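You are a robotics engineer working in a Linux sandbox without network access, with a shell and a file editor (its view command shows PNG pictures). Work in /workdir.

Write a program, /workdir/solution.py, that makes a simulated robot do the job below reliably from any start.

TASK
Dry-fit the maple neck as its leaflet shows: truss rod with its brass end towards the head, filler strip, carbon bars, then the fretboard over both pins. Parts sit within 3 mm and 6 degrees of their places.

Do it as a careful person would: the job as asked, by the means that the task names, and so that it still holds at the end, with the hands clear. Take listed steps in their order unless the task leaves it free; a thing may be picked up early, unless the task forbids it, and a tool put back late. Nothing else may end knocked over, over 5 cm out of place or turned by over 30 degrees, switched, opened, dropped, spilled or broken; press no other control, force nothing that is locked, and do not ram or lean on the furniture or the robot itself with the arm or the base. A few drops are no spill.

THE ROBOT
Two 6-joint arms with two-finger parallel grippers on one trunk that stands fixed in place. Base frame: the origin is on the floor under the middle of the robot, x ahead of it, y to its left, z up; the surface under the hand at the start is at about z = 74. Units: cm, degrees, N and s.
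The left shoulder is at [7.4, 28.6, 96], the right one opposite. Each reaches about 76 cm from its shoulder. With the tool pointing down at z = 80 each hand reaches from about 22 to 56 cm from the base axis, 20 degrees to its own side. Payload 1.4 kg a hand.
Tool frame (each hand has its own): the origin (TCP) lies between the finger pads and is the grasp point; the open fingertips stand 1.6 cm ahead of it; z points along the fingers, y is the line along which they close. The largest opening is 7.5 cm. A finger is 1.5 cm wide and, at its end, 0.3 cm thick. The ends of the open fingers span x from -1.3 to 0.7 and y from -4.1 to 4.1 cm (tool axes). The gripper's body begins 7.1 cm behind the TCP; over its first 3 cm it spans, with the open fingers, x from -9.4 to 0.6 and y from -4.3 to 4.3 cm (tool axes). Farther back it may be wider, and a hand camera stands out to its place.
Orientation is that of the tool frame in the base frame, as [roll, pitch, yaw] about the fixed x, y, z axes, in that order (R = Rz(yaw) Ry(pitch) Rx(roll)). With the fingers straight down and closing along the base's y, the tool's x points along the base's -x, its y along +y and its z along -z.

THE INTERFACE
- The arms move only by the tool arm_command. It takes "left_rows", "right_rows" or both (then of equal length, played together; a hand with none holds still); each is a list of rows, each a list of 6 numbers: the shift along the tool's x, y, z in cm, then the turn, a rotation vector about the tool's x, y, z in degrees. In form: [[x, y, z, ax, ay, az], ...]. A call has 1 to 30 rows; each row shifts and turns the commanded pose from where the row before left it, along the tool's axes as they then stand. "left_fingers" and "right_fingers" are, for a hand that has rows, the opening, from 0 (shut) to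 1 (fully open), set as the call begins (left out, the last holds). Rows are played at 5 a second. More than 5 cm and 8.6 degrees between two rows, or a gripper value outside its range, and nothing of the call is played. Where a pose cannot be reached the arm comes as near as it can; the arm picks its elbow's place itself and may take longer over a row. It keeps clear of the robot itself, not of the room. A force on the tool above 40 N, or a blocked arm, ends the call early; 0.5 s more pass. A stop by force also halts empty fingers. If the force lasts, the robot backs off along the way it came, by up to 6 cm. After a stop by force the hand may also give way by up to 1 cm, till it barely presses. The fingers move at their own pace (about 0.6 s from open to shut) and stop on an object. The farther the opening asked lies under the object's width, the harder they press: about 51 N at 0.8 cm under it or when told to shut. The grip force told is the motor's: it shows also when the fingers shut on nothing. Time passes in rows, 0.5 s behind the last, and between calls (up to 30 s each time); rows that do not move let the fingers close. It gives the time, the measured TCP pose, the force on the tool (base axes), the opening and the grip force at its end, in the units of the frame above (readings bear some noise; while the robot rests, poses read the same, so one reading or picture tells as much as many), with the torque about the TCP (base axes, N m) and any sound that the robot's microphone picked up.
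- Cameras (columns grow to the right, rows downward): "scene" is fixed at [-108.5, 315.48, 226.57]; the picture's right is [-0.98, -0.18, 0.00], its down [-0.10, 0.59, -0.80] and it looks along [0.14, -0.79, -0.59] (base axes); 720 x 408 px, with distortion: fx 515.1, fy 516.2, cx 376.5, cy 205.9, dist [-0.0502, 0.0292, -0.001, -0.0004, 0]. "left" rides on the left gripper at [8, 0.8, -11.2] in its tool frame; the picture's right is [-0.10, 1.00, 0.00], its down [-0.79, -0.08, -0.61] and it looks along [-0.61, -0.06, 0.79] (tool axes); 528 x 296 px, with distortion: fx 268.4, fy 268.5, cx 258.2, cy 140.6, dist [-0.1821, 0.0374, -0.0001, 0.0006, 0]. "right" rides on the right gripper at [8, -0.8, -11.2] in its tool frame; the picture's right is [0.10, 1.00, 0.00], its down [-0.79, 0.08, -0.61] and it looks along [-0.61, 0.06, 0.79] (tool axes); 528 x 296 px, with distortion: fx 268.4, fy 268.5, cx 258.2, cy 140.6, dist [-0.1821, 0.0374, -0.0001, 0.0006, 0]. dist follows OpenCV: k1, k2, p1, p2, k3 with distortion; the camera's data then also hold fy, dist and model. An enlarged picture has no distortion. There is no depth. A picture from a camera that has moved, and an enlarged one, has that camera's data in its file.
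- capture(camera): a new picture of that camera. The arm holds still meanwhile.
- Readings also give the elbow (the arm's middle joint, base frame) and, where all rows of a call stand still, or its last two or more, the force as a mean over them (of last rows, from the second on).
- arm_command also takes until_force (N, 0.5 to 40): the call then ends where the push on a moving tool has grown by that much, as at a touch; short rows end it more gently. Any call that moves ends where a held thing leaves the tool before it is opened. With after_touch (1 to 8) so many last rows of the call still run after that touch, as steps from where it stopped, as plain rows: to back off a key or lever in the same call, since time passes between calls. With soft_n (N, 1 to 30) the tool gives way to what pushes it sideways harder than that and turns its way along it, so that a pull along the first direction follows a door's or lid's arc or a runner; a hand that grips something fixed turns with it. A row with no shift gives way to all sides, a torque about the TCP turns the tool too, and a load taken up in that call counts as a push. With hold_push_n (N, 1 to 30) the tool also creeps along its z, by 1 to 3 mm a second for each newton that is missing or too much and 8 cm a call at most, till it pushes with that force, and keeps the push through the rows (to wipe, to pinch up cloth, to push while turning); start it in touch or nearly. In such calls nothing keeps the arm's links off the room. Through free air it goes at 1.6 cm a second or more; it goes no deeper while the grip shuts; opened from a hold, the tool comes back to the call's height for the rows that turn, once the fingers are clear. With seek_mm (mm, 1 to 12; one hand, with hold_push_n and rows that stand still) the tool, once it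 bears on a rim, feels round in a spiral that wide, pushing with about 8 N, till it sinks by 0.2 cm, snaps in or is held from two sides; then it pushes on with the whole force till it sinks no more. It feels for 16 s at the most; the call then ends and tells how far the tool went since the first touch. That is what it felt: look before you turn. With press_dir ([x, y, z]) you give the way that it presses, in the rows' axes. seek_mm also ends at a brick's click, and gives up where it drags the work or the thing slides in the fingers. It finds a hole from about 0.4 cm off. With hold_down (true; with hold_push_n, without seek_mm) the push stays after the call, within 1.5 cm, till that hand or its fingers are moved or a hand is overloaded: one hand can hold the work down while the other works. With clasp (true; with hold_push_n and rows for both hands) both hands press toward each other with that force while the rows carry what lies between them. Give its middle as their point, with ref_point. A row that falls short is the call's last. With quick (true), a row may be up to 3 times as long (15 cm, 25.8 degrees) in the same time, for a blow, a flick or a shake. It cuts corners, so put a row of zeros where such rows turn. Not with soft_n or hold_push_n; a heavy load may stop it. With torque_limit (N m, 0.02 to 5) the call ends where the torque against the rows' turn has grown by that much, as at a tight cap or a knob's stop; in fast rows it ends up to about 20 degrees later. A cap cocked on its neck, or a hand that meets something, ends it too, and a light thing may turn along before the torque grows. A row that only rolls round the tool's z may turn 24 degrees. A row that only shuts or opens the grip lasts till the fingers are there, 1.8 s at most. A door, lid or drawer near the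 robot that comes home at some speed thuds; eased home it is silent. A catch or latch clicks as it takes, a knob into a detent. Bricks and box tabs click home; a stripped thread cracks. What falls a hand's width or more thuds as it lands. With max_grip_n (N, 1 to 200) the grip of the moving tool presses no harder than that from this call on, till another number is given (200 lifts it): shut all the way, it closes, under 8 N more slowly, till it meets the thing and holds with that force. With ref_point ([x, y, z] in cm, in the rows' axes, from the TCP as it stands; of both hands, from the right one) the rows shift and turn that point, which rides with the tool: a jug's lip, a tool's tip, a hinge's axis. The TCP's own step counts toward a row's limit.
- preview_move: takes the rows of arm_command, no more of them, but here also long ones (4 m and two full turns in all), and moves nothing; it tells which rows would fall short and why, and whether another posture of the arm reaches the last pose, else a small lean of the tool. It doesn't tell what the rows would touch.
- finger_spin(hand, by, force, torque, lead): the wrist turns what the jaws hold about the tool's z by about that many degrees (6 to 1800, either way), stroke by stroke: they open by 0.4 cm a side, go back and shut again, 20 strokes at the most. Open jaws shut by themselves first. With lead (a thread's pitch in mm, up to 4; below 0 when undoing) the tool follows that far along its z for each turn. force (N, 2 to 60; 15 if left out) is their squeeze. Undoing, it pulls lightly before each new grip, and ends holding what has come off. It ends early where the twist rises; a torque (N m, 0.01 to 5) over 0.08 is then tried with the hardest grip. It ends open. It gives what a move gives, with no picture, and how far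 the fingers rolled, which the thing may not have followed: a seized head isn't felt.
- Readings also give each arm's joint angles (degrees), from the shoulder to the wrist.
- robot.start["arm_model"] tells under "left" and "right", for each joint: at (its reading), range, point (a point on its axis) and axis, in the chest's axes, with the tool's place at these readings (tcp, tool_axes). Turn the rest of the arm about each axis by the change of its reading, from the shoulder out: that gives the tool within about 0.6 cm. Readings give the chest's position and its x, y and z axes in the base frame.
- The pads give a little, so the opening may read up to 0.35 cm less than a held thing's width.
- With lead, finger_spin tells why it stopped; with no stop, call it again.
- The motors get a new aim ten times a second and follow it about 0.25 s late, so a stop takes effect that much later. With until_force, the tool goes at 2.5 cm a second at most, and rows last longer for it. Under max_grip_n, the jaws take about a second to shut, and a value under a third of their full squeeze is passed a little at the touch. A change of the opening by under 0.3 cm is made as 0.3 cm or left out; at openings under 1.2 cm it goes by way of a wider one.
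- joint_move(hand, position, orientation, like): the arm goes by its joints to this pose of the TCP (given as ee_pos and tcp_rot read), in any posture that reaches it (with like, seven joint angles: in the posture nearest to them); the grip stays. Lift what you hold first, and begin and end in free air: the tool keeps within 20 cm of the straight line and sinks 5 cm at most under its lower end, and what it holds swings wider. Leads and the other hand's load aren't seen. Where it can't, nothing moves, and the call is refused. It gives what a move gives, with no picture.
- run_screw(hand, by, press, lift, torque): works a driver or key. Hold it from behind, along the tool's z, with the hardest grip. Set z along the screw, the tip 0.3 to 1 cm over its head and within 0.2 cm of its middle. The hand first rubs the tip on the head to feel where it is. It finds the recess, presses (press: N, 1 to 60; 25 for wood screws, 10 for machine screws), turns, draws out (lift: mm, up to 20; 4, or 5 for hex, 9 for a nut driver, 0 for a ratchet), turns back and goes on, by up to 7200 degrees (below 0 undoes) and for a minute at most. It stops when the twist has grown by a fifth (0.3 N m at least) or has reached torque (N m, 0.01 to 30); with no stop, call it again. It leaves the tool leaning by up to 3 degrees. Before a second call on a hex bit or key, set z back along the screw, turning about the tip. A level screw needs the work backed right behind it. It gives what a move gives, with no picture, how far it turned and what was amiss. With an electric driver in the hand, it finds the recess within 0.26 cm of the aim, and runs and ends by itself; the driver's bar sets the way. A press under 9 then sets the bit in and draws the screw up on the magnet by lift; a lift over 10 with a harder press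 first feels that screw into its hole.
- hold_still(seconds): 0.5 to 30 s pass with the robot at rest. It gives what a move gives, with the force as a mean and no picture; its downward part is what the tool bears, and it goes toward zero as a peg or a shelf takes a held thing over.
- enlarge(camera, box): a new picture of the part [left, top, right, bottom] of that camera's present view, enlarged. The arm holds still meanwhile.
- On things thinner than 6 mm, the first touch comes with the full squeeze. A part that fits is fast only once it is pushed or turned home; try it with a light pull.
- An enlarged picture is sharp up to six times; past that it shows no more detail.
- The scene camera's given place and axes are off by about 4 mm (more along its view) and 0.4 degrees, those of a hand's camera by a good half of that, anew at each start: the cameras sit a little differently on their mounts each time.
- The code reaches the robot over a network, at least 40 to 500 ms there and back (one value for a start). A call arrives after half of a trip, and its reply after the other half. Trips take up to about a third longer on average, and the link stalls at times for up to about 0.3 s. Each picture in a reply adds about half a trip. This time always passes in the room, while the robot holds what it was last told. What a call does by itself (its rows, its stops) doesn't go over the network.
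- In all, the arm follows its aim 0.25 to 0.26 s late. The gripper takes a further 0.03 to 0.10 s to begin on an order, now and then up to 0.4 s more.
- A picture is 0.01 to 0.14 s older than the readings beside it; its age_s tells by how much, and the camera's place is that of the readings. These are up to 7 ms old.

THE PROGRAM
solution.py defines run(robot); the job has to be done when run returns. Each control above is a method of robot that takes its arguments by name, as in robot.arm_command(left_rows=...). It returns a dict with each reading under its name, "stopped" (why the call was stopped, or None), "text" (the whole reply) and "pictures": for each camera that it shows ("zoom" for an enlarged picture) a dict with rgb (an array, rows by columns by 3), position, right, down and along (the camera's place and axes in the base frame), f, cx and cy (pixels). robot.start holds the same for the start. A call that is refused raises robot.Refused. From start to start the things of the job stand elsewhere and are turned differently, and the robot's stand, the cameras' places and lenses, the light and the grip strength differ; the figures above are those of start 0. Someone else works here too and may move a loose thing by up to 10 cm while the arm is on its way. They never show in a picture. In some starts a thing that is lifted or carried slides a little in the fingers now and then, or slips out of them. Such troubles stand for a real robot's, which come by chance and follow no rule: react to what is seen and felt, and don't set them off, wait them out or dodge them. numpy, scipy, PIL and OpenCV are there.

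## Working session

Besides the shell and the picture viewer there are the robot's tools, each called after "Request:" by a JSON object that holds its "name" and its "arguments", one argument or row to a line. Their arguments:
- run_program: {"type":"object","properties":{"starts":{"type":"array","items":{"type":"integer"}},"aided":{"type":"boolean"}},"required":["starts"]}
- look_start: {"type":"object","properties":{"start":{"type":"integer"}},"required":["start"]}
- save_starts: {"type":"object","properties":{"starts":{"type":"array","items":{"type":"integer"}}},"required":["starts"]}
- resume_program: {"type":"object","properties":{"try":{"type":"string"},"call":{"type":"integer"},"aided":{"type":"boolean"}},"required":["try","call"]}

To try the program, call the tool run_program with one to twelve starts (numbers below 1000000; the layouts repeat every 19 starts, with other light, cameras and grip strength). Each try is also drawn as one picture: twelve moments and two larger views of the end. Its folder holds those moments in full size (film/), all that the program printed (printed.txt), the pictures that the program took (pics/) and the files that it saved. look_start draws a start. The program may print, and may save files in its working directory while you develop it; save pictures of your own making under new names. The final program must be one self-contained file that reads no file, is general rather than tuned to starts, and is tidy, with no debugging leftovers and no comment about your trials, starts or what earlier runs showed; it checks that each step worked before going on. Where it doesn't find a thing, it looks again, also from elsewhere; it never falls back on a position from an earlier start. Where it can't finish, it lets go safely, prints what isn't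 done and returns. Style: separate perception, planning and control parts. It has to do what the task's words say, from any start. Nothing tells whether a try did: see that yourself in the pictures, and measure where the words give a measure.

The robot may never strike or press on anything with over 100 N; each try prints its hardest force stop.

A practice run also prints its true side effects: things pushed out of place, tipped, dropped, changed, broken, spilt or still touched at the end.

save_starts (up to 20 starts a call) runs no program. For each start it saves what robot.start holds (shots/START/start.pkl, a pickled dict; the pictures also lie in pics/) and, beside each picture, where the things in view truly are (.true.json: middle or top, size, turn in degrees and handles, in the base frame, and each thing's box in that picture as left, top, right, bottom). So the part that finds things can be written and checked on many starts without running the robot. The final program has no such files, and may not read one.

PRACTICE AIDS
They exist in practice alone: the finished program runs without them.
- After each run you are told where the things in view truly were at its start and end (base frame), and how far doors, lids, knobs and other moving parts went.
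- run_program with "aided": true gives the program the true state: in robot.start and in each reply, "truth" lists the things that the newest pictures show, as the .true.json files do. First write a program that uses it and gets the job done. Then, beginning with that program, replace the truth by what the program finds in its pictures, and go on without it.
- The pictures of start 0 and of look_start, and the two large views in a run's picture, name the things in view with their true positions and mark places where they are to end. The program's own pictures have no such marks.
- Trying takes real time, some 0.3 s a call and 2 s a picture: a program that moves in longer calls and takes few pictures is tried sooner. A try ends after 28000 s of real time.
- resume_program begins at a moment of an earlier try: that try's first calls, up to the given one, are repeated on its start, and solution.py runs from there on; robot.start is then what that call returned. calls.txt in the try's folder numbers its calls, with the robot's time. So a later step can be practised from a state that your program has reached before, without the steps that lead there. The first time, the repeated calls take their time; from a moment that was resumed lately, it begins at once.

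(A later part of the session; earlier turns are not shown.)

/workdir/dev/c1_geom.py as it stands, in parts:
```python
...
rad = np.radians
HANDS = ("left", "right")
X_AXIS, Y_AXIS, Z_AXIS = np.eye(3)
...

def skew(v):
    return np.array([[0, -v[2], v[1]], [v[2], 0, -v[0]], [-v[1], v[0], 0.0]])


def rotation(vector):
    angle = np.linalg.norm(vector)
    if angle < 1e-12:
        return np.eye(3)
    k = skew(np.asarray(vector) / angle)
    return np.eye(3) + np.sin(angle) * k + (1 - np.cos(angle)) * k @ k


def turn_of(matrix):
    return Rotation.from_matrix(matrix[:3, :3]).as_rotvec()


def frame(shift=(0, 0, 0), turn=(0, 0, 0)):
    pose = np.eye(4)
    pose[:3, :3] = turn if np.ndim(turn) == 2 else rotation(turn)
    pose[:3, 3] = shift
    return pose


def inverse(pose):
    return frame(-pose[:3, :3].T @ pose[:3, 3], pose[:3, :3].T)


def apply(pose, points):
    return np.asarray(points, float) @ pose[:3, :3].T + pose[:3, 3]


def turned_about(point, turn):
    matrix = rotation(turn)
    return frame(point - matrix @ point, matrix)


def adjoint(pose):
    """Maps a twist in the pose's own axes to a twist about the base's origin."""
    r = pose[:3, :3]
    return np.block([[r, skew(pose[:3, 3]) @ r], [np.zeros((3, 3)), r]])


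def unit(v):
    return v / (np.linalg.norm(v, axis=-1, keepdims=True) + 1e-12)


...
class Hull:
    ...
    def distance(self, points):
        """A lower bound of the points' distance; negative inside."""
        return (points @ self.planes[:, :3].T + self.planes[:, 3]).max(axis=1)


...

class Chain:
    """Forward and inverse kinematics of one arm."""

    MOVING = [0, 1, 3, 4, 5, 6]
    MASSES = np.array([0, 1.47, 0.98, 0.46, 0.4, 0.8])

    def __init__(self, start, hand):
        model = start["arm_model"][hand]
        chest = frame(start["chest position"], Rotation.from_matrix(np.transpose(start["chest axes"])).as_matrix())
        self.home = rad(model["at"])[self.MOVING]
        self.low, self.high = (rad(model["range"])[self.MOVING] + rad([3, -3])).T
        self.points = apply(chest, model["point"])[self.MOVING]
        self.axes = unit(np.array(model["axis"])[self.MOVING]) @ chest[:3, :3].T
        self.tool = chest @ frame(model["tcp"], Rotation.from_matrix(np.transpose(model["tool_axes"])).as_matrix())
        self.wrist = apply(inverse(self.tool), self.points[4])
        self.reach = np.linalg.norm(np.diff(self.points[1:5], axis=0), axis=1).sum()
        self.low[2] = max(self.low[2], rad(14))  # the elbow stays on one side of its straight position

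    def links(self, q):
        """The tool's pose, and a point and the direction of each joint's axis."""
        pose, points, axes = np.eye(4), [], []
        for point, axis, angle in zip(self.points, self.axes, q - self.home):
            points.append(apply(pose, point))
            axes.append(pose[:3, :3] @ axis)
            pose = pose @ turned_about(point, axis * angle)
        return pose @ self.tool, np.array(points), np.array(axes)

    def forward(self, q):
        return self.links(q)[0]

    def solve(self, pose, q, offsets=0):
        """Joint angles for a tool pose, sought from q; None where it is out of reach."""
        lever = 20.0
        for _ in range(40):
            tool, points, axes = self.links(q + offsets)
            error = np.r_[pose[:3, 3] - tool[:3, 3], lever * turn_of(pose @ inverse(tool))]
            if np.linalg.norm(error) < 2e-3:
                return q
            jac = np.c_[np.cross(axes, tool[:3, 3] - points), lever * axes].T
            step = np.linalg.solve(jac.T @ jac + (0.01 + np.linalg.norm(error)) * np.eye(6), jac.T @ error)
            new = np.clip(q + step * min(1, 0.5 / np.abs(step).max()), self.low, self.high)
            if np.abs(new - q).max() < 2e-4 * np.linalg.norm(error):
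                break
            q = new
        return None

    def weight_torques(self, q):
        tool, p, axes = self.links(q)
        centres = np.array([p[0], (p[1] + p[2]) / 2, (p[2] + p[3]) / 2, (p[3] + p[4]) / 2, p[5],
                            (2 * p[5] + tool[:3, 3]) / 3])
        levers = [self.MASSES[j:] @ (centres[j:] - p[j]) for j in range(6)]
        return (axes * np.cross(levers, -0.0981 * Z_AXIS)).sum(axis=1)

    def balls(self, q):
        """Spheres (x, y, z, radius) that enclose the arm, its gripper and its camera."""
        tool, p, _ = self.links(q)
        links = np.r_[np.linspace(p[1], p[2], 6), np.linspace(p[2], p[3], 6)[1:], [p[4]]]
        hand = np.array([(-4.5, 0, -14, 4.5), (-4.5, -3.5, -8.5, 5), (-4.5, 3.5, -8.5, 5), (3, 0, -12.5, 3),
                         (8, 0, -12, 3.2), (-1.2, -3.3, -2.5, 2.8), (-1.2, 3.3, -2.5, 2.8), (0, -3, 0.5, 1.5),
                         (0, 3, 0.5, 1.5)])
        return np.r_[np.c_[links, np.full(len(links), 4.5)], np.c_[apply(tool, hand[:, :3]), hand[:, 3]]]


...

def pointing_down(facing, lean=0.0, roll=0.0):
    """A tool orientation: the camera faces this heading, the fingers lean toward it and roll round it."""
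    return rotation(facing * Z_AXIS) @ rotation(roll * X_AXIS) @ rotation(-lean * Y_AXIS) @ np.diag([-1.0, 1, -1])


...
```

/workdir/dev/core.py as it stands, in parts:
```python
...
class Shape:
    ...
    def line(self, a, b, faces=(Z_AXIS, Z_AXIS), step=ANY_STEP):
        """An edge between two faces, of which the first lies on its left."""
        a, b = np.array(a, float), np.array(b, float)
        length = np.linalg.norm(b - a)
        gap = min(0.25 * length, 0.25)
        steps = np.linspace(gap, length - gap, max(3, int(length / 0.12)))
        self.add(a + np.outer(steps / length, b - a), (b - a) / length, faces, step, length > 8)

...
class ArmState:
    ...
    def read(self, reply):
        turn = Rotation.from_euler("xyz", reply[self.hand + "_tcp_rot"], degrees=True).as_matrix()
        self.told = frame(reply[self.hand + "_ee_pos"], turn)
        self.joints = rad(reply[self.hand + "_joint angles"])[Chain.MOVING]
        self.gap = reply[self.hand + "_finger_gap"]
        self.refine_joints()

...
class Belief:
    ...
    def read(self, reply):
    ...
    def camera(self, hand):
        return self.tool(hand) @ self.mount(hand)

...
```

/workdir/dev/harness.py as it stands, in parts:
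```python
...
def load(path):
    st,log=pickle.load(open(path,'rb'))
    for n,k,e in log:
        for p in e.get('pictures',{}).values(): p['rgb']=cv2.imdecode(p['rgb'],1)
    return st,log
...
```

```bash
cd /workdir && python3 - <<'E'
import re
s=open('dev/c1_geom.py').read()
a=s.index('class Chain:'); b=s.index('def pointing_down')
new='''class Chain:
    """Forward and inverse kinematics of one arm. Postures and poses may come in arrays of any shape."""

    MOVING = [0, 1, 3, 4, 5, 6]
    LEVEL = rad([0, 0, 90, 0, 90, 0])  # the upper arm stands upright, and the forearm and the tool point ahead
    MASSES = np.array([0, 1.47, 0.98, 0.46, 0.4, 0.8])
    HAND_BALLS = np.array([(-4.5, 0, -14, 4.5), (-4.5, -3.5, -8.5, 5), (-4.5, 3.5, -8.5, 5), (3, 0, -12.5, 3),
                           (8, 0, -12, 3.2), (-1.2, -3.3, -2.5, 2.8), (-1.2, 3.3, -2.5, 2.8), (0, -3, 0.5, 1.5),
                           (0, 3, 0.5, 1.5)])

    def __init__(self, start, hand):
        model = start["arm_model"][hand]
        chest = frame(start["chest position"], Rotation.from_matrix(np.transpose(start["chest axes"])).as_matrix())
        self.low, self.high = (rad(model["range"])[self.MOVING] + rad([3, -3])).T
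        self.low[2] = max(self.low[2], rad(14))  # the elbow stays on one side of its straight position
        self.home = rad(model["at"])[self.MOVING]
        self.points = apply(chest, model["point"])[self.MOVING]
        self.axes = unit(np.array(model["axis"])[self.MOVING]) @ chest[:3, :3].T
        self.tool = chest @ frame(model["tcp"], Rotation.from_matrix(np.transpose(model["tool_axes"])).as_matrix())
        self.tool, self.points, self.axes = self.links(self.LEVEL)
        self.home = self.LEVEL

    def links(self, q):
        """The tool's pose, and a point and the direction of each joint's axis."""
        turns = rotation((q - self.home)[..., None] * self.axes)
        pose, points, axes = np.broadcast_to(np.eye(4), (*q.shape[:-1], 4, 4)), [], []
        for joint, (point, axis) in enumerate(zip(self.points, self.axes)):
            points.append(pose[..., :3, :3] @ point + pose[..., :3, 3])
            axes.append(pose[..., :3, :3] @ axis)
            pose = pose @ turned_about(point, turns[..., joint, :, :])
        return pose @ self.tool, np.stack(points, axis=-2), np.stack(axes, axis=-2)

    def forward(self, q):
        return self.links(q)[0]

    def inverse(self, tool):
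        """The posture for a tool pose, in closed form and within a millimetre; NaN where the arm is too short."""
        p, axes = self.points, self.axes
        wrist = p[5] + (p[4] - p[5]) @ axes[5] * axes[5]
        upper, fore, last = (complex(*(b - a)[::2]) for a, b in ((p[1], p[2]), (p[2], p[3]), (p[3], wrist)))
        goal = tool[..., :3, :3] @ apply(inverse(self.tool), wrist) + tool[..., :3, 3] - p[0]
        yaw = np.arctan2(goal[..., 1], goal[..., 0])
        turn = rotation(-yaw[..., None] * Z_AXIS) @ tool[..., :3, :3]
        pitch, swing = np.arctan2(turn[..., 2, 2], turn[..., 0, 2]), np.arcsin(np.clip(turn[..., 1, 2], -1, 1))
        reach = (np.hypot(goal[..., 0], goal[..., 1]) + 1j * goal[..., 2] - complex(*(p[1] - p[0])[::2])
                 - last * np.exp(1j * pitch))
        cosine = (abs(reach) ** 2 - abs(upper) ** 2 - abs(fore) ** 2) / (2 * abs(upper * fore))
        bend = np.arccos(np.where(np.abs(cosine) <= 1, cosine, np.nan))
        elbow = bend + np.angle(fore / upper)
        shoulder = np.angle((upper + fore * np.exp(-1j * elbow)) * np.conj(reach))
        roll = np.arctan2(turn[..., 1, 0], turn[..., 1, 1])
        signs = np.sign([axes[0, 2], 1, 1, 1, axes[4, 2], axes[5, 0]])
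        angles = np.stack([yaw, shoulder, elbow, -pitch - shoulder - elbow, swing, roll], axis=-1)
        return self.LEVEL + signs * ((angles + np.pi) % (2 * np.pi) - np.pi)

    def refine(self, tool, q, offsets=0):
        """Improves a posture that nearly gives this tool pose."""
        for _ in range(3):
            pose, points, axes = self.links(q + offsets)
            rates = np.c_[np.cross(axes, pose[:3, 3] - points), axes].T
            q = q + np.linalg.solve(rates, np.r_[tool[:3, 3] - pose[:3, 3], turn_of(tool @ inverse(pose))])
        return q

    def room(self, q):
        """How far each joint is from its nearer limit; negative beyond it."""
        return np.nan_to_num(np.minimum(q - self.low, self.high - q), nan=-1)

    def weight_torques(self, q):
        tool, p, axes = self.links(q)
        centres = np.concatenate([(p[..., :-1, :] + p[..., 1:, :]) / 2, (2 * p[..., 5:, :] + tool[..., None, :3, 3]) / 3], -2)
        carried = np.triu(np.tile(self.MASSES, (6, 1)))
        levers = carried @ centres - carried.sum(axis=1)[:, None] * p
        return (axes * np.cross(levers, -0.0981 * Z_AXIS)).sum(axis=-1)

    def balls(self, q):
        """Spheres (x, y, z, radius) that enclose the arm (the first twelve), its gripper and its camera."""
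        tool, p, _ = self.links(q)
        along = np.r_[np.linspace(1, 3, 11), 4]
        links = np.maximum(1 - np.abs(along[:, None] - np.arange(6)), 0) @ p
        centres = np.concatenate([links, apply(tool, self.HAND_BALLS[:, :3])], axis=-2)
        radii = np.broadcast_to(np.r_[[4.5] * 12, self.HAND_BALLS[:, 3]], centres.shape[:-1])
        return np.concatenate([centres, radii[..., None]], axis=-1)


def clearance(balls, others):
    """The least gap between each set of spheres and the other spheres."""
    others = others.reshape(-1, 4)
    squares = (balls[..., None, :3] ** 2).sum(axis=-1) + (others[:, :3] ** 2).sum(axis=1) - 2 * balls[..., :3] @ others[:, :3].T
    return (np.sqrt(np.abs(squares)) - balls[..., 3:] - others[:, 3]).min(axis=(-2, -1))


'''
s=s[:a]+new+s[b:]
a=s.index('def rotation(vector)'); b=s.index('def adjoint')
s=s[:a]+'''def rotation(vector):
    vector = np.asarray(vector, float)
    angle = np.linalg.norm(vector, axis=-1)[..., None, None]
    k = (vector @ CROSS).reshape(*vector.shape[:-1], 3, 3) / (angle + 1e-30)
    return np.eye(3) + np.sin(angle) * k + (1 - np.cos(angle)) * k @ k


def turn_of(matrix):
    return Rotation.from_matrix(matrix[..., :3, :3]).as_rotvec()


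def pose_of(matrix, shift):
    pose = np.zeros((*np.broadcast_shapes(np.shape(matrix)[:-2], np.shape(shift)[:-1]), 4, 4))
    pose[..., :3, :3], pose[..., :3, 3], pose[..., 3, 3] = matrix, shift, 1
    return pose


def frame(shift=(0, 0, 0), turn=(0, 0, 0)):
    return pose_of(turn if np.ndim(turn) == 2 else rotation(turn), shift)


def inverse(pose):
    matrix = np.swapaxes(pose[..., :3, :3], -1, -2)
    return pose_of(matrix, -(matrix @ pose[..., :3, 3:])[..., 0])


def apply(pose, points):
    shift = pose[:3, 3] if pose.ndim == 2 else pose[..., None, :3, 3]
    return np.asarray(points, float) @ np.swapaxes(pose[..., :3, :3], -1, -2) + shift


def turned_about(point, matrix):
    return pose_of(matrix, point - matrix @ point)


'''+s[b:]
s=s.replace('''def skew(v):
    return np.array([[0, -v[2], v[1]], [v[2], 0, -v[0]], [-v[1], v[0], 0.0]])
''','''CROSS = np.array([np.cross(np.eye(3), axis) for axis in np.eye(3)]).reshape(3, 9)


def skew(v):
    return (v @ CROSS).reshape(3, 3)
''')
s=s.replace('''    return rotation(facing * Z_AXIS) @ rotation(roll * X_AXIS) @ rotation(-lean * Y_AXIS) @ np.diag([-1.0, 1, -1])''','''    turns = [rotation(np.multiply.outer(*pair)) for pair in ((facing, Z_AXIS), (roll, X_AXIS), (lean, -Y_AXIS))]
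    return turns[0] @ turns[1] @ turns[2] @ np.diag([-1.0, 1, -1])''')
s=s.replace("return (points @ self.planes[:, :3].T + self.planes[:, 3]).max(axis=1)","return (points @ self.planes[:, :3].T + self.planes[:, 3]).max(axis=-1)")
open('dev/c1_geom.py','w').write(s)
E
cat > /tmp/a.py <<'E'
exec(open('/workdir/dev/c1_geom.py').read())
import pickle,time
np.set_printoptions(suppress=True,precision=3,linewidth=150)
print(skew(np.array([1.,2,3])))
st=pickle.load(open(f'shots/3/start.pkl','rb'))
for h in HANDS:
    c=Chain(st,h)
    q=np.random.default_rng(0).uniform(c.low,c.high,(5000,6)); q[:,0]*=.6; q[:,1]=abs(q[:,1])*.6
    t=time.time(); T=c.forward(q); t1=time.time(); q2=c.inverse(T); t2=time.time(); B=c.balls(q2); w=c.weight_torques(q); print(t1-t,t2-t1,time.time()-t2,B.shape)
    e=np.degrees(abs(q2-q)); print(np.nanpercentile(e,[50,80,95],axis=0),np.isnan(e).any(1).mean())
    t=time.time(); r=c.refine(T[0],q2[0]); print(time.time()-t,np.degrees(r-q[0]))
    print(c.forward(rad(st[h+'_joint angles'])[Chain.MOVING])[:3,3],st[h+'_ee_pos'], w[0])
E
python3 /tmp/a.py
```

```text
[[ 0. -3.  2.]
 [ 3.  0. -1.]
 [-2.  1.  0.]]
0.010631322860717773 0.0016903877258300781 0.022098541259765625 (5000, 21, 4)
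[[0.032 0.004 0.005 0.013 0.005 0.004]
 [0.035 0.008 0.014 0.027 0.007 0.013]
 [0.042 0.026 0.046 0.067 0.01  0.043]] 0.0036
0.0008697509765625 [ 0.  0. -0.  0. -0. -0.]
[27.025  5.358 97.068] [27.01, 5.33, 97.1] [ 0.     3.886  1.096 -1.182  0.353  0.084]
0.008995294570922852 0.0017931461334228516 0.025129079818725586 (5000, 21, 4)
[[0.018 0.003 0.004 0.004 0.001 0.003]
 [0.019 0.006 0.01  0.01  0.002 0.004]
 [0.021 0.018 0.034 0.028 0.003 0.012]] 0.0012
0.0008823871612548828 [ 0.  0. -0.  0. -0. -0.]
[ 30.641 -24.741  97.01 ] [30.62, -24.77, 96.98] [ 0.     3.887  1.095 -1.183  0.353  0.084]
```

```bash
cd /workdir && ls runs runs/007_start0 runs/006_start0 2>/dev/null | head -50; head -c 1500 runs/007_start0/printed.txt; python3 -c "import matplotlib; print(matplotlib.__version__)"
```

```text
runs:
002_start1
003_start0
004_start0
005_start0
006_start0
007_start0
008_start0
008_start1
008_start4
008_start5
009_start0
009_start1
009_start4
009_start5

runs/006_start0:
calls.txt
film
film.png
pics
printed.txt
rec.pkl
solution.py

runs/007_start0:
calls.txt
film
film.png
log.pkl
pics
printed.txt
solution.py
go left [30. 25. 98.] err [-0.02 -0.3  -0.11] [-0.   0.6  0.1] q [ 10.5   4.1 100.7  75.8  89.9  10.6] F [2.6, -1.3, 1.1] gap 7.5 0.2 None 2.0 
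go right [ 43.98 -23.67  81.73] err [-0.32 -0.01  0.19] [ 0.41  0.35 -0.45] q [ 16.1  38.2  91.3  54.5  90.6 -71.5] F [-6.8, -0.9, 0.7] gap 7.5 0.0 None 5.2 
(0, 0, 4) (np.float64(297.8139343920026), np.float64(0.10182132262252791))
go right [ 43.07 -21.45  81.55] err [-0.19  0.32 -0.33] [0.18 1.23 0.96] q [13.1 36.7 94.5 44.  92.8 14. ] F [4.2, 1.9, -1.1] gap 7.5 0.0 None 10.1 
(-2, -1, 4) (np.float64(429.27599120860975), np.float64(0.09345252923398338))
go right [ 36.35 -21.54  80.74] err [ 0.05 -0.02 -0.14] [0.08 0.71 0.22] q [ 19.1   9.4 141.3   0.3 101.4  17.8] F [5.5, 0.1, -1.0] gap 7.5 0.1 None 13.2 
(-2, -8, 4) (np.float64(515.4899489757511), np.float64(0.08953348621106949))
go right [ 35.97 -24.45  84.51] err [-0.07  0.14  0.13] [-0.37 -0.64  0.07] q [ 12.1  17.5 115.1  41.2  88.4 -15.7] F [-2.9, 1.4, -0.7] gap 7.5 0.0 None 16.8 
(1, -8, 7) (np.float64(385.58984143762285), np.float64(0.12294010127830193))
go right [ 30.14 -29.17  83.05] err [0.09 0.25 0.12] [ 0.54 -0.38  0.51] q [  2.1  25.4 112.9  55.1  90.2   3.5] F [-4.9, -1.0, -0.2] gap 7.5 0.1 None 20.1 
(6, -14, 5) (np.float64(157.5685936662534), np.float64(0.5683309286902649))
go right [ 53.96 -19.46  82.51] err [ 0.   -0.19  0.56] [ 0.46 -0.19  0.4 ] q [12.3 55.  57.  56.8 93.8 13.5] F [-10.9, -3.1, -0.1] gap 7.5 0.0 None 24.2 
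(-4, 10, 5) (20, 0)
go right [ 50.88 -20Traceback (most recent call last):
  File "<string>", line 1, in <module>
    import matplotlib; print(matplotlib.__version__)
    ^^^^^^^^^^^^^^^^^
ModuleNotFoundError: No module named 'matplotlib'
```

```bash
cd /workdir && cp solution.py dev/sol_stub.py && cat > solution.py <<'E'
exec(open('/workdir/dev/c1_geom.py').read())
import pickle,re,time
def rows_of(c,qs):
    P=c.forward(np.array(qs)); S=inverse(P[:-1])@P[1:]
    return np.c_[S[:,:3,3],np.degrees(turn_of(S))].tolist()
def run(robot):
    st=robot.start; rng=np.random.default_rng(int(abs(st['left_ee_pos'][0])*100)); out={'prev':[],'loop':[],'dith':[]}
    C={h:Chain(st,h) for h in HANDS}
    def meas(h,r):
        T=frame(r[h+'_ee_pos'],Rotation.from_euler('xyz',r[h+'_tcp_rot'],degrees=True).as_matrix())
        return C[h].refine(T,rad(r[h+'_joint angles'])[Chain.MOVING])
    cmd={h:meas(h,st) for h in HANDS}
    def go(h,qs):
        r=robot.arm_command(**{h+'_rows':rows_of(C[h],[cmd[h],*qs])}); cmd[h]=qs[-1]
        if 'out of reach' in r['text']: print('short')
        return meas(h,r)
    def trav(h,T):
        q=C[h].inverse(T); return go(h,list(np.linspace(cmd[h],q,21)[1:]))
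    trav('left',frame((30,45,100),pointing_down(0.3))); trav('right',frame((38,-20,98),pointing_down(0)))
    c=C['right']; n=0; t0=time.time()
    while n<260 and time.time()-t0<150:
        T=frame(rng.uniform((8,-40,78),(32,20,104)),pointing_down(rng.uniform(-np.pi,np.pi),rad(rng.uniform(-30,50))))
        q=c.inverse(T)
        if c.room(q).min()<0: continue
        qs=np.linspace(cmd['right'],q,31); n+=1
        t=robot.preview_move(right_rows=rows_of(c,qs))['text']; out['prev'].append((qs,t))
    q0=trav('right',frame((52,-15,88),pointing_down(np.pi/2))); q0=cmd['right']
    tri=lambda x: 2*np.abs((x%1)*2-1)-1
    for k in range(110):
        q=q0+rad(1.8)*tri(k/72+np.array([.25,.25,.75,.25,.75,.25])); out['loop'].append((q,go('right',[q])))
    LAG=rad([0.28,0.72,0.42,0.45,0.55,0.5])
    for mode in range(3):
      for k in range(14):
        g=q0+rad(rng.uniform(-.8,.8,6))
        amp=[np.linspace(1.7,.5,6),np.linspace(1.7,.5,12),np.linspace(2.2,.6,14)][mode]; sg=np.array([1,1,-1,1,1,1])
        qs=[g+sg*LAG*a*(-1)**i for i,a in enumerate(amp) for _ in range(2 if mode<2 else 1)]+[g]
        out['dith'].append((mode,g,go('right',qs)))
    out['start']={k:v for k,v in st.items() if k!='pictures'}
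    pickle.dump(out,open('probe.pkl','wb'))
E
```

```text
(no output)
```

Request:
{"name": "run_program", "arguments": {
  "starts": [5,8,9],
  "aided": true
}}

```text
start 5: the program ran to its end; ended at 321 s after 415 calls; force stops 0; side effects: none; picture: runs/010_start5/film.png
truly, at the start (base frame, cm): truss rod middle [40.7, -17.2, 75.7], turned -83.0 degrees; mahogany filler strip middle [34.7, -17.9, 75.5], turned -83.0 degrees; carbon bar middle [37.7, -17.6, 75.7], turned -83.0 degrees; carbon bar middle [43.8, -17.6, 75.7], turned -83.0 degrees; slotted fretboard middle [65.0, -15.0, 75.5], turned -91.0 degrees; strip rest middle [39.2, -17.0, 74.7], turned -83.0 degrees; tuner bushing middle [36.5, 25.5, 75.6], turned -5.0 degrees; tuner bushing middle [36.5, 28.7, 75.6], turned -22.0 degrees; tuner bushing middle [36.5, 31.9, 75.6], turned -39.0 degrees; fretboard rest middle [65.0, -15.0, 74.6], turned -91.0 degrees; bushing block middle [36.5, 33.5, 74.8], turned -90.0 degrees; tuner bushing middle [36.5, 35.1, 75.6], turned -56.0 degrees; slotted bone nut middle [41.8, 33.5, 74.5], turned -86.0 degrees
truly, at the end (base frame, cm): truss rod middle [40.7, -17.2, 75.7], turned -83.0 degrees; mahogany filler strip middle [34.7, -17.9, 75.5], turned -83.0 degrees; carbon bar middle [37.7, -17.6, 75.7], turned -83.0 degrees; carbon bar middle [43.8, -17.6, 75.7], turned -83.0 degrees; slotted fretboard middle [65.0, -15.0, 75.5], turned -91.0 degrees; strip rest middle [39.2, -17.0, 74.7], turned -83.0 degrees; fretboard rest middle [65.0, -15.0, 74.6], turned -91.0 degrees; tuner bushing middle [36.5, 41.5, 75.6], turned -90.0 degrees; tuner bushing middle [36.5, 38.3, 75.6], turned -73.0 degrees; tuner bushing middle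 [36.5, 35.1, 75.6], turned -56.0 degrees; tuner bushing middle [36.5, 31.9, 75.6], turned -39.0 degrees; bushing block middle [36.5, 33.5, 74.8], turned -90.0 degrees; neck leaflet middle [80.8, -14.6, 87.3], turned -90.0 degrees; tuner bushing middle [36.5, 28.7, 75.6], turned -22.0 degrees; slotted bone nut middle [41.8, 33.5, 74.5], turned -86.0 degrees; tuner bushing middle [36.5, 25.5, 75.6], turned -5.0 degrees

start 8: the program ran to its end; ended at 334 s after 415 calls; force stops 0; side effects: none; picture: runs/010_start8/film.png
truly, at the start (base frame, cm): truss rod middle [41.7, -13.0, 75.7], turned -93.0 degrees; mahogany filler strip middle [35.7, -12.6, 75.5], turned -93.0 degrees; carbon bar middle [38.7, -12.9, 75.7], turned -93.0 degrees; carbon bar middle [44.7, -14.0, 75.7], turned -93.0 degrees; slotted fretboard middle [65.1, -10.8, 75.5], turned -88.0 degrees; strip rest middle [40.2, -12.5, 74.7], turned -93.0 degrees; tuner bushing middle [36.5, 35.5, 75.6], turned -5.0 degrees; fretboard rest middle [65.1, -10.8, 74.6], turned -88.0 degrees; tuner bushing middle [36.5, 38.7, 75.6], turned -22.0 degrees
truly, at the end (base frame, cm): truss rod middle [41.7, -13.0, 75.7], turned -93.0 degrees; mahogany filler strip middle [35.7, -12.6, 75.5], turned -93.0 degrees; carbon bar middle [38.7, -12.9, 75.7], turned -93.0 degrees; carbon bar middle [44.7, -14.0, 75.7], turned -93.0 degrees; slotted fretboard middle [65.1, -10.8, 75.5], turned -88.0 degrees; strip rest middle [40.2, -12.5, 74.7], turned -93.0 degrees; fretboard rest middle [65.1, -10.8, 74.6], turned -88.0 degrees; tuner bushing middle [36.5, 45.1, 75.6], turned -56.0 degrees; tuner bushing middle [36.5, 41.9, 75.6], turned -39.0 degrees; tuner bushing middle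 [36.5, 48.3, 75.6], turned -73.0 degrees; tuner bushing middle [36.5, 38.7, 75.6], turned -22.0 degrees; tuner bushing middle [36.5, 51.5, 75.6], turned -90.0 degrees; bushing block middle [36.5, 43.5, 74.8], turned -90.0 degrees; tuner bushing middle [36.5, 35.5, 75.6], turned -5.0 degrees; slotted bone nut middle [41.8, 43.5, 74.5], turned -86.0 degrees; gold tuner middle [38.6, 58.5, 76.0], turned -90.0 degrees

start 9: the program ran to its end; ended at 325 s after 415 calls; force stops 0; side effects: none; picture: runs/010_start9/film.png
truly, at the start (base frame, cm): truss rod middle [40.9, 3.7, 75.7], turned -87.0 degrees; mahogany filler strip middle [34.9, 3.4, 75.5], turned -87.0 degrees; carbon bar middle [37.9, 3.5, 75.7], turned -87.0 degrees; carbon bar middle [44.0, 3.0, 75.7], turned -87.0 degrees; slotted fretboard middle [64.7, 0.7, 75.5], turned -91.0 degrees; strip rest middle [39.4, 3.9, 74.7], turned -87.0 degrees; tuner bushing middle [36.5, 35.5, 75.6], turned -5.0 degrees; tuner bushing middle [36.5, 38.7, 75.6], turned -22.0 degrees; tuner bushing middle [36.5, 41.9, 75.6], turned -39.0 degrees; bushing block middle [36.5, 43.5, 74.8], turned -90.0 degrees; tuner bushing middle [36.5, 45.1, 75.6], turned -56.0 degrees; slotted bone nut middle [41.8, 43.5, 74.5], turned -86.0 degrees; tuner bushing middle [36.5, 48.3, 75.6], turned -73.0 degrees; tuner bushing middle [36.5, 51.5, 75.6], turned -90.0 degrees; fretboard rest middle [64.7, 0.7, 74.6], turned -91.0 degrees
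truly, at the end (base frame, cm): truss rod middle [40.9, 3.7, 75.7], turned -87.0 degrees; mahogany filler strip middle [34.9, 3.4, 75.5], turned -87.0 degrees; carbon bar middle [37.9, 3.5, 75.7], turned -87.0 degrees; carbon bar middle [44.0, 3.0, 75.7], turned -87.0 degrees; slotted fretboard middle [64.7, 0.7, 75.5], turned -91.0 degrees; fretboard rest middle [64.7, 0.7, 74.6], turned -91.0 degrees; tuner bushing middle [36.5, 45.1, 75.6], turned -56.0 degrees; tuner bushing middle [36.5, 41.9, 75.6], turned -39.0 degrees; tuner bushing middle [36.5, 48.3, 75.6], turned -73.0 degrees; tuner bushing middle [36.5, 38.7, 75.6], turned -22.0 degrees; tuner bushing middle [36.5, 51.5, 75.6], turned -90.0 degrees; bushing block middle [36.5, 43.5, 74.8], turned -90.0 degrees; strip rest middle [39.4, 3.9, 74.7], turned -87.0 degrees; tuner bushing middle [36.5, 35.5, 75.6], turned -5.0 degrees; slotted bone nut middle [41.8, 43.5, 74.5], turned -86.0 degrees; gold tuner middle [38.6, 58.5, 76.0], turned -90.0 degrees
```

```bash
cd /workdir && cat > /tmp/a.py <<'E'
exec(open('/workdir/dev/c1_geom.py').read())
import pickle,re,collections
np.set_printoptions(suppress=True,precision=2,linewidth=170)
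im=np.full((3*260,6*260,3),255,np.uint8); kinds=collections.Counter(); D=[]
for r,s in enumerate((5,8,9)):
    o=pickle.load(open(f'runs/010_start{s}/probe.pkl','rb')); c=Chain(o['start'],'right')
    L=np.degrees(np.array(o['loop'])); L=L-L[:,0].mean(0)
    for j in range(6):
        p=np.c_[130+260*j+60*L[:,0,j],130+260*r-60*L[:,1,j]].astype(np.int32); cv2.polylines(im,[p],False,(200,0,0),1)
        for u in p: cv2.circle(im,tuple(u),1,(0,0,255),-1)
        cv2.line(im,(10+260*j,250+260*r),(250+260*j,10+260*r),(180,180,180))
    for m in range(3):
        e=np.degrees([q-g for mm,g,q in o['dith'] if mm==m]); E=np.array([c.forward(q)[:3,3]-c.forward(g)[:3,3] for mm,g,q in o['dith'] if mm==m]); print(s,m,e.mean(0),e.std(0),E.std(0))
    for qs,t in o['prev']:
        m=re.search(r'row (\d+): ([^;)]*)',t); kinds[m and m.group(2)]+=1
        D.append((qs,int(m.group(1)) if m else None,m and m.group(2)))
    if r==0: print([t for _,t in o['prev'] if 'body' in t][0][:500])
print(kinds); pickle.dump((o['start'],D),open('/tmp/prev.pkl','wb'))
cv2.imwrite('v/s.png',im)
E
python3 /tmp/a.py
```

```text
5 0 [ 0.04  0.05  0.13 -0.02  0.04  0.06] [0.06 0.28 0.51 0.34 0.11 0.12] [0.05 0.07 0.14]
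5 1 [ 0.02 -0.09  0.8  -0.2   0.08  0.07] [0.07 0.24 0.59 0.28 0.1  0.08] [0.11 0.06 0.19]
5 2 [-0.   -0.48  1.12 -0.3   0.13 -0.1 ] [0.07 0.17 0.53 0.3  0.09 0.13] [0.06 0.08 0.18]
right hand would fall short: row 23, 24, 25, 26, 27, 28, 29, 30 (row 23: the arm would meet the robot's body; short by 1.3 cm and 1.0 degrees; no clear posture reaches the last pose from here)
8 0 [ 0.06  0.35 -0.18  0.19  0.09 -0.05] [0.07 0.22 0.74 0.48 0.09 0.08] [0.09 0.06 0.25]
8 1 [ 0.06  0.1   0.3  -0.06  0.1  -0.04] [0.07 0.23 0.73 0.41 0.12 0.07] [0.1  0.07 0.22]
8 2 [ 0.04  0.    0.26 -0.    0.12 -0.01] [0.07 0.19 0.45 0.27 0.08 0.14] [0.06 0.07 0.2 ]
9 0 [ 0.03  0.28 -0.13  0.13 -0.02  0.12] [0.12 0.23 0.67 0.45 0.13 0.11] [0.06 0.1  0.21]
9 1 [ 0.08  0.11  0.29 -0.1   0.01  0.14] [0.07 0.3  0.47 0.21 0.1  0.07] [0.1  0.06 0.2 ]
9 2 [0.13 0.34 0.   0.12 0.13 0.15] [0.06 0.33 0.72 0.39 0.1  0.11] [0.12 0.05 0.27]
Counter({None: 554, "the arm would meet the robot's body": 226})
```

View /workdir/v/s.png

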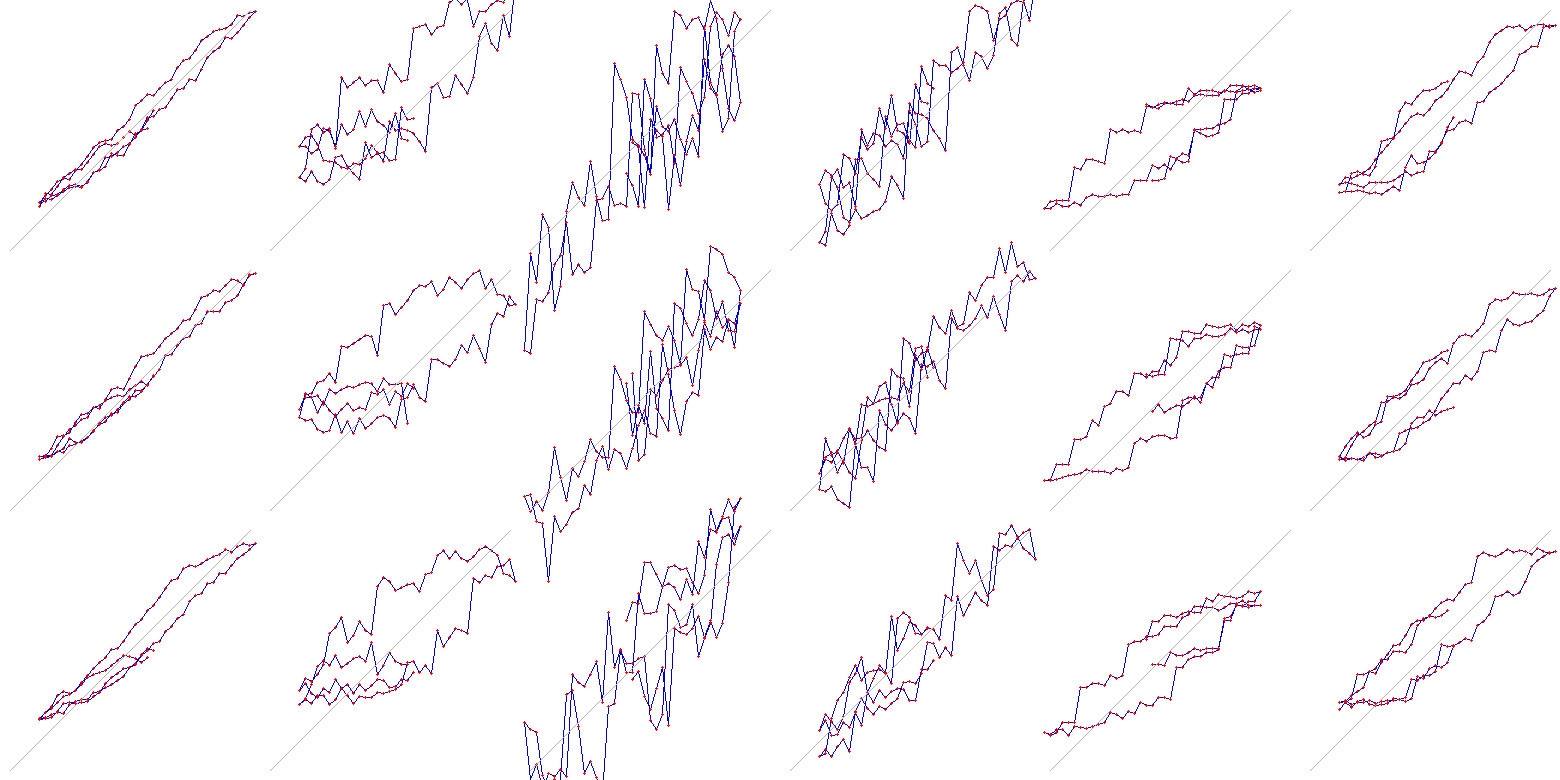

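```bash
cd /workdir && cat > /tmp/b.py <<'E'
exec(open('/workdir/dev/c1_geom.py').read())
import pickle
from scipy.optimize import differential_evolution
np.set_printoptions(suppress=True,precision=2,linewidth=170)
st,D=pickle.load(open('/tmp/prev.pkl','rb')); c=Chain(st,'right')
free=np.concatenate([qs[1:(k or 31)] for qs,k,_ in D]); hit=np.array([qs[k] for qs,k,_ in D if k])
F=c.balls(free[::2])[:,8:]; H=c.balls(hit)[:,8:]; print(F.shape,H.shape)
def dist(B,p):
    x0,y0,z0,z1,rc,rb=p; P=B[...,:3]
    d=np.stack([P[...,0]-x0,abs(P[...,1])-y0,np.maximum(z0-P[...,2],P[...,2]-z1)],-1)
    plate=np.linalg.norm(np.maximum(d,0),axis=-1)+np.minimum(d.max(-1),0)
    col=np.hypot(P[...,0],P[...,1])-rc
    base=np.linalg.norm(P-[7,-30,96],axis=-1)-rb
    return (np.minimum(np.minimum(plate,col),base)-B[...,3]).min(-1)
def cost(p): 
    return np.maximum(0,dist(H,p)).sum()*10+np.maximum(0,-dist(F,p)).sum()*.3
r=differential_evolution(cost,[(5,25),(28,45),(75,92),(85,100),(0,14),(0,14)],maxiter=25,popsize=8,seed=0,polish=False); print(r.x,r.fun)
print(np.percentile(dist(H,r.x),[0,10,50,90,98,100]),np.percentile(dist(F,r.x),[0,.2,1,3,10]))
T=c.forward(hit); print(T[np.argsort(-dist(H,r.x))[:6],:3,3])
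E
python3 /tmp/b.py
python3 - <<'E'
s=open('/workdir/solution.py').read()
a=s.index("    c=C['right']; n=0"); b=s.index("    out['start']")
s=s[:a]+'''    LAG=rad([0.2,0.72,0.42,0.45,0.55,0.5])
    for pos in ((53,-15,84),(43,-5,84)):
      trav('right',frame((pos[0]-3,pos[1],88),pointing_down(np.pi/2)))
      trav('right',frame(pos,pointing_down(np.pi/2))); q0=cmd['right']
      tri=lambda x: 2*np.abs((x%1)*2-1)-1
      for k in range(60):
        q=q0+rad(1.8)*tri(k/48+np.array([.25,.25,.75,.25,.75,.25])); out['loop'].append((q,go('right',[q])))
      for mode in range(5):
       for k in range(10):
        g=q0+rad(rng.uniform(-.6,.6,6)); sg=np.array([1,1,1,-1,1,1]); back=g-sg*(2*LAG+rad(1.0))
        n=[1,3,7,7,0][mode]; sh=np.arange(1,n+1)/max(n,1)
        if mode==3: sh=(1-np.cos(np.pi*sh))/2
        qs=[back]*3+[back+(g-back)*x for x in sh]+[g]
        if mode==4: qs=[g+sg*[1,1,-1,-1,1,1]*LAG*a*(-1)**i for i,a in enumerate(np.linspace(1.9,.7,5)) for _ in range(2)]+[g]
        out['dith'].append((mode,g,go('right',qs)))
'''+s[b:]
s=s.replace("        return meas(h,r)\n","        out.setdefault('raw',[]).append((r[h+'_ee_pos'],r[h+'_tcp_rot'],r[h+'_joint angles']))\n        return rad(r[h+'_joint angles'])[Chain.MOVING]\n")
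open('/workdir/solution.py','w').write(s)
E
```

```text
(11115, 13, 4) (226, 13, 4)
[16.08 41.45 76.4  86.55  0.41  6.51] 56.897197329320115
[-3.45 -2.37 -1.17 -0.29  0.03  0.97] [-2.87 -1.43 -0.35  0.89  3.82]
[[  9.06  18.74  89.51]
 [ 27.55  12.61  80.14]
 [ 12.75 -40.24  90.89]
 [  3.7  -17.27  96.  ]
 [ 16.02 -31.38  88.84]
 [ 15.61 -30.21  94.29]]
```

Request:
{"name": "run_program", "arguments": {
  "starts": [5,8],
  "aided": true
}}

```text
start 5: the program ran to its end; ended at 376 s after 226 calls; force stops 0; side effects: none; picture: runs/011_start5/film.png
truly, at the start (base frame, cm): truss rod middle [40.7, -17.2, 75.7], turned -83.0 degrees; mahogany filler strip middle [34.7, -17.9, 75.5], turned -83.0 degrees; carbon bar middle [37.7, -17.6, 75.7], turned -83.0 degrees; carbon bar middle [43.8, -17.6, 75.7], turned -83.0 degrees; slotted fretboard middle [65.0, -15.0, 75.5], turned -91.0 degrees; strip rest middle [39.2, -17.0, 74.7], turned -83.0 degrees; tuner bushing middle [36.5, 25.5, 75.6], turned -5.0 degrees; tuner bushing middle [36.5, 28.7, 75.6], turned -22.0 degrees; tuner bushing middle [36.5, 31.9, 75.6], turned -39.0 degrees; fretboard rest middle [65.0, -15.0, 74.6], turned -91.0 degrees; bushing block middle [36.5, 33.5, 74.8], turned -90.0 degrees; tuner bushing middle [36.5, 35.1, 75.6], turned -56.0 degrees; slotted bone nut middle [41.8, 33.5, 74.5], turned -86.0 degrees
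truly, at the end (base frame, cm): truss rod middle [40.7, -17.2, 75.7], turned -83.0 degrees; mahogany filler strip middle [34.7, -17.9, 75.5], turned -83.0 degrees; carbon bar middle [37.7, -17.6, 75.7], turned -83.0 degrees; carbon bar middle [43.8, -17.6, 75.7], turned -83.0 degrees; slotted fretboard middle [65.0, -15.0, 75.5], turned -91.0 degrees; strip rest middle [39.2, -17.0, 74.7], turned -83.0 degrees; tuner bushing middle [36.5, 41.5, 75.6], turned -90.0 degrees; fretboard rest middle [65.0, -15.0, 74.6], turned -91.0 degrees; tuner bushing middle [36.5, 38.3, 75.6], turned -73.0 degrees; tuner bushing middle [36.5, 35.1, 75.6], turned -56.0 degrees; tuner bushing middle [36.5, 31.9, 75.6], turned -39.0 degrees; bushing block middle [36.5, 33.5, 74.8], turned -90.0 degrees; tuner bushing middle [36.5, 28.7, 75.6], turned -22.0 degrees; slotted bone nut middle [41.8, 33.5, 74.5], turned -86.0 degrees; tuner bushing middle [36.5, 25.5, 75.6], turned -5.0 degrees; neck leaflet middle [80.8, -14.6, 87.3], turned -90.0 degrees

start 8: the program ran to its end; ended at 383 s after 226 calls; force stops 0; side effects: none; picture: runs/011_start8/film.png
truly, at the start (base frame, cm): truss rod middle [41.7, -13.0, 75.7], turned -93.0 degrees; mahogany filler strip middle [35.7, -12.6, 75.5], turned -93.0 degrees; carbon bar middle [38.7, -12.9, 75.7], turned -93.0 degrees; carbon bar middle [44.7, -14.0, 75.7], turned -93.0 degrees; slotted fretboard middle [65.1, -10.8, 75.5], turned -88.0 degrees; strip rest middle [40.2, -12.5, 74.7], turned -93.0 degrees; tuner bushing middle [36.5, 35.5, 75.6], turned -5.0 degrees; fretboard rest middle [65.1, -10.8, 74.6], turned -88.0 degrees; tuner bushing middle [36.5, 38.7, 75.6], turned -22.0 degrees
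truly, at the end (base frame, cm): truss rod middle [41.7, -13.0, 75.7], turned -93.0 degrees; mahogany filler strip middle [35.7, -12.6, 75.5], turned -93.0 degrees; carbon bar middle [38.7, -12.9, 75.7], turned -93.0 degrees; carbon bar middle [44.7, -14.0, 75.7], turned -93.0 degrees; slotted fretboard middle [65.1, -10.8, 75.5], turned -88.0 degrees; strip rest middle [40.2, -12.5, 74.7], turned -93.0 degrees; fretboard rest middle [65.1, -10.8, 74.6], turned -88.0 degrees; tuner bushing middle [36.5, 45.1, 75.6], turned -56.0 degrees; tuner bushing middle [36.5, 41.9, 75.6], turned -39.0 degrees; tuner bushing middle [36.5, 48.3, 75.6], turned -73.0 degrees; tuner bushing middle [36.5, 38.7, 75.6], turned -22.0 degrees; tuner bushing middle [36.5, 51.5, 75.6], turned -90.0 degrees; bushing block middle [36.5, 43.5, 74.8], turned -90.0 degrees; tuner bushing middle [36.5, 35.5, 75.6], turned -5.0 degrees; slotted bone nut middle [41.8, 43.5, 74.5], turned -86.0 degrees; gold tuner middle [38.6, 58.5, 76.0], turned -90.0 degrees
```

```bash
cd /workdir && cat > /tmp/a.py <<'E'
exec(open('/workdir/dev/c1_geom.py').read())
import pickle,re,collections
np.set_printoptions(suppress=True,precision=2,linewidth=170)
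im=np.full((4*220,6*220,3),255,np.uint8)
for r0,s in enumerate((5,8)):
    o=pickle.load(open(f'runs/011_start{s}/probe.pkl','rb')); c=Chain(o['start'],'right')
    raw=o['raw'][1:]; P=c.forward(rad([x[2] for x in raw])[:,Chain.MOVING]); d=np.array([x[0] for x in raw])-P[:,:3,3]; print('pose-FK',d.mean(0).round(3)*10,d.std(0)*10,'mm', np.degrees(turn_of(inverse(P)[:,:3,:3]@Rotation.from_euler('xyz',[x[1] for x in raw],degrees=True).as_matrix())).std(0))
    for part in range(2):
      r=2*r0+part
      L=np.degrees(np.array(o['loop'][60*part:60*part+60])); L=L-L[:48,0].mean(0)
      for j in range(6):
        p=np.c_[110+220*j+50*L[:,0,j],110+220*r-50*L[:,1,j]].astype(np.int32); cv2.polylines(im,[p],False,(200,0,0),1)
        for u in p: cv2.circle(im,tuple(u),1,(0,0,255),-1)
        cv2.line(im,(10+220*j,210+220*r),(210+220*j,10+220*r),(180,180,180))
      for m in range(5):
        d=[(g,q) for mm,g,q in o['dith'][50*part:50*part+50] if mm==m]
        e=np.degrees([q-g for g,q in d]); E=np.array([c.forward(q)[:3,3]-c.forward(g)[:3,3] for g,q in d]); print(s,part,m,e.mean(0),e.std(0),E.std(0))
cv2.imwrite('v/s.png',im)
E
python3 /tmp/a.py
```

```text
pose-FK [ 0.09  0.31 -0.05] [0.21 0.25 0.29] mm [0.05 0.04 0.05]
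5 0 0 [-0.38 -0.67 -0.7   0.58 -0.44 -0.55] [0.08 0.45 1.01 0.58 0.11 0.1 ] [0.11 0.1  0.23]
5 0 1 [-0.22 -0.8  -0.36  0.52 -0.53 -0.42] [0.11 0.34 0.45 0.31 0.1  0.15] [0.09 0.08 0.25]
5 0 2 [-0.28 -0.8  -0.01  0.19 -0.57 -0.46] [0.07 0.33 0.43 0.29 0.09 0.1 ] [0.04 0.07 0.18]
5 0 3 [-0.25 -0.69 -0.23  0.27 -0.6  -0.37] [0.06 0.25 0.38 0.28 0.08 0.11] [0.04 0.05 0.15]
5 0 4 [ 0.07  0.45 -0.64  0.49 -0.02  0.17] [0.05 0.19 0.54 0.35 0.09 0.1 ] [0.07 0.05 0.19]
5 1 0 [-0.29 -0.82 -0.41  0.42 -0.44 -0.33] [0.1  0.29 0.38 0.26 0.11 0.11] [0.12 0.1  0.21]
5 1 1 [-0.23 -0.54 -0.81  0.65 -0.59 -0.34] [0.13 0.21 0.42 0.27 0.14 0.12] [0.08 0.1  0.07]
5 1 2 [-0.3  -0.55 -0.66  0.58 -0.71 -0.35] [0.1  0.25 0.34 0.24 0.15 0.11] [0.03 0.05 0.09]
5 1 3 [-0.42 -0.67 -0.31  0.39 -0.79 -0.52] [0.04 0.12 0.18 0.14 0.09 0.1 ] [0.04 0.04 0.09]
5 1 4 [-0.19  0.39 -0.27  0.21 -0.15 -0.07] [0.09 0.16 0.19 0.16 0.11 0.07] [0.08 0.07 0.14]
pose-FK [-0.06  0.11  0.18] [0.22 0.27 0.29] mm [0.06 0.04 0.05]
8 0 0 [-0.25 -1.    0.45 -0.1  -0.45 -0.44] [0.11 0.26 0.67 0.4  0.11 0.08] [0.12 0.08 0.26]
8 0 1 [-0.18 -0.92  0.26 -0.02 -0.53 -0.49] [0.07 0.17 0.36 0.24 0.1  0.08] [0.05 0.05 0.16]
8 0 2 [-0.27 -0.96  0.24  0.13 -0.74 -0.55] [0.05 0.26 0.38 0.24 0.15 0.13] [0.05 0.04 0.09]
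8 0 3 [-0.23 -0.78 -0.03  0.26 -0.6  -0.42] [0.05 0.26 0.44 0.27 0.1  0.13] [0.07 0.05 0.17]
8 0 4 [ 0.01  0.06 -0.01  0.26 -0.02 -0.  ] [0.08 0.18 0.35 0.26 0.1  0.08] [0.06 0.08 0.14]
8 1 0 [-0.33 -1.09 -0.48  0.62 -0.5  -0.67] [0.12 0.09 0.29 0.22 0.14 0.15] [0.05 0.08 0.14]
8 1 1 [-0.29 -1.15 -0.18  0.48 -0.65 -0.66] [0.08 0.16 0.32 0.22 0.11 0.12] [0.07 0.06 0.09]
8 1 2 [-0.34 -1.08 -0.02  0.3  -0.76 -0.78] [0.04 0.17 0.22 0.18 0.1  0.17] [0.04 0.03 0.11]
8 1 3 [-0.37 -1.02 -0.08  0.4  -0.8  -0.82] [0.07 0.18 0.25 0.2  0.12 0.11] [0.05 0.05 0.12]
8 1 4 [-0.25  0.08 -0.11  0.26 -0.24 -0.45] [0.11 0.21 0.12 0.17 0.11 0.12] [0.07 0.08 0.15]
```

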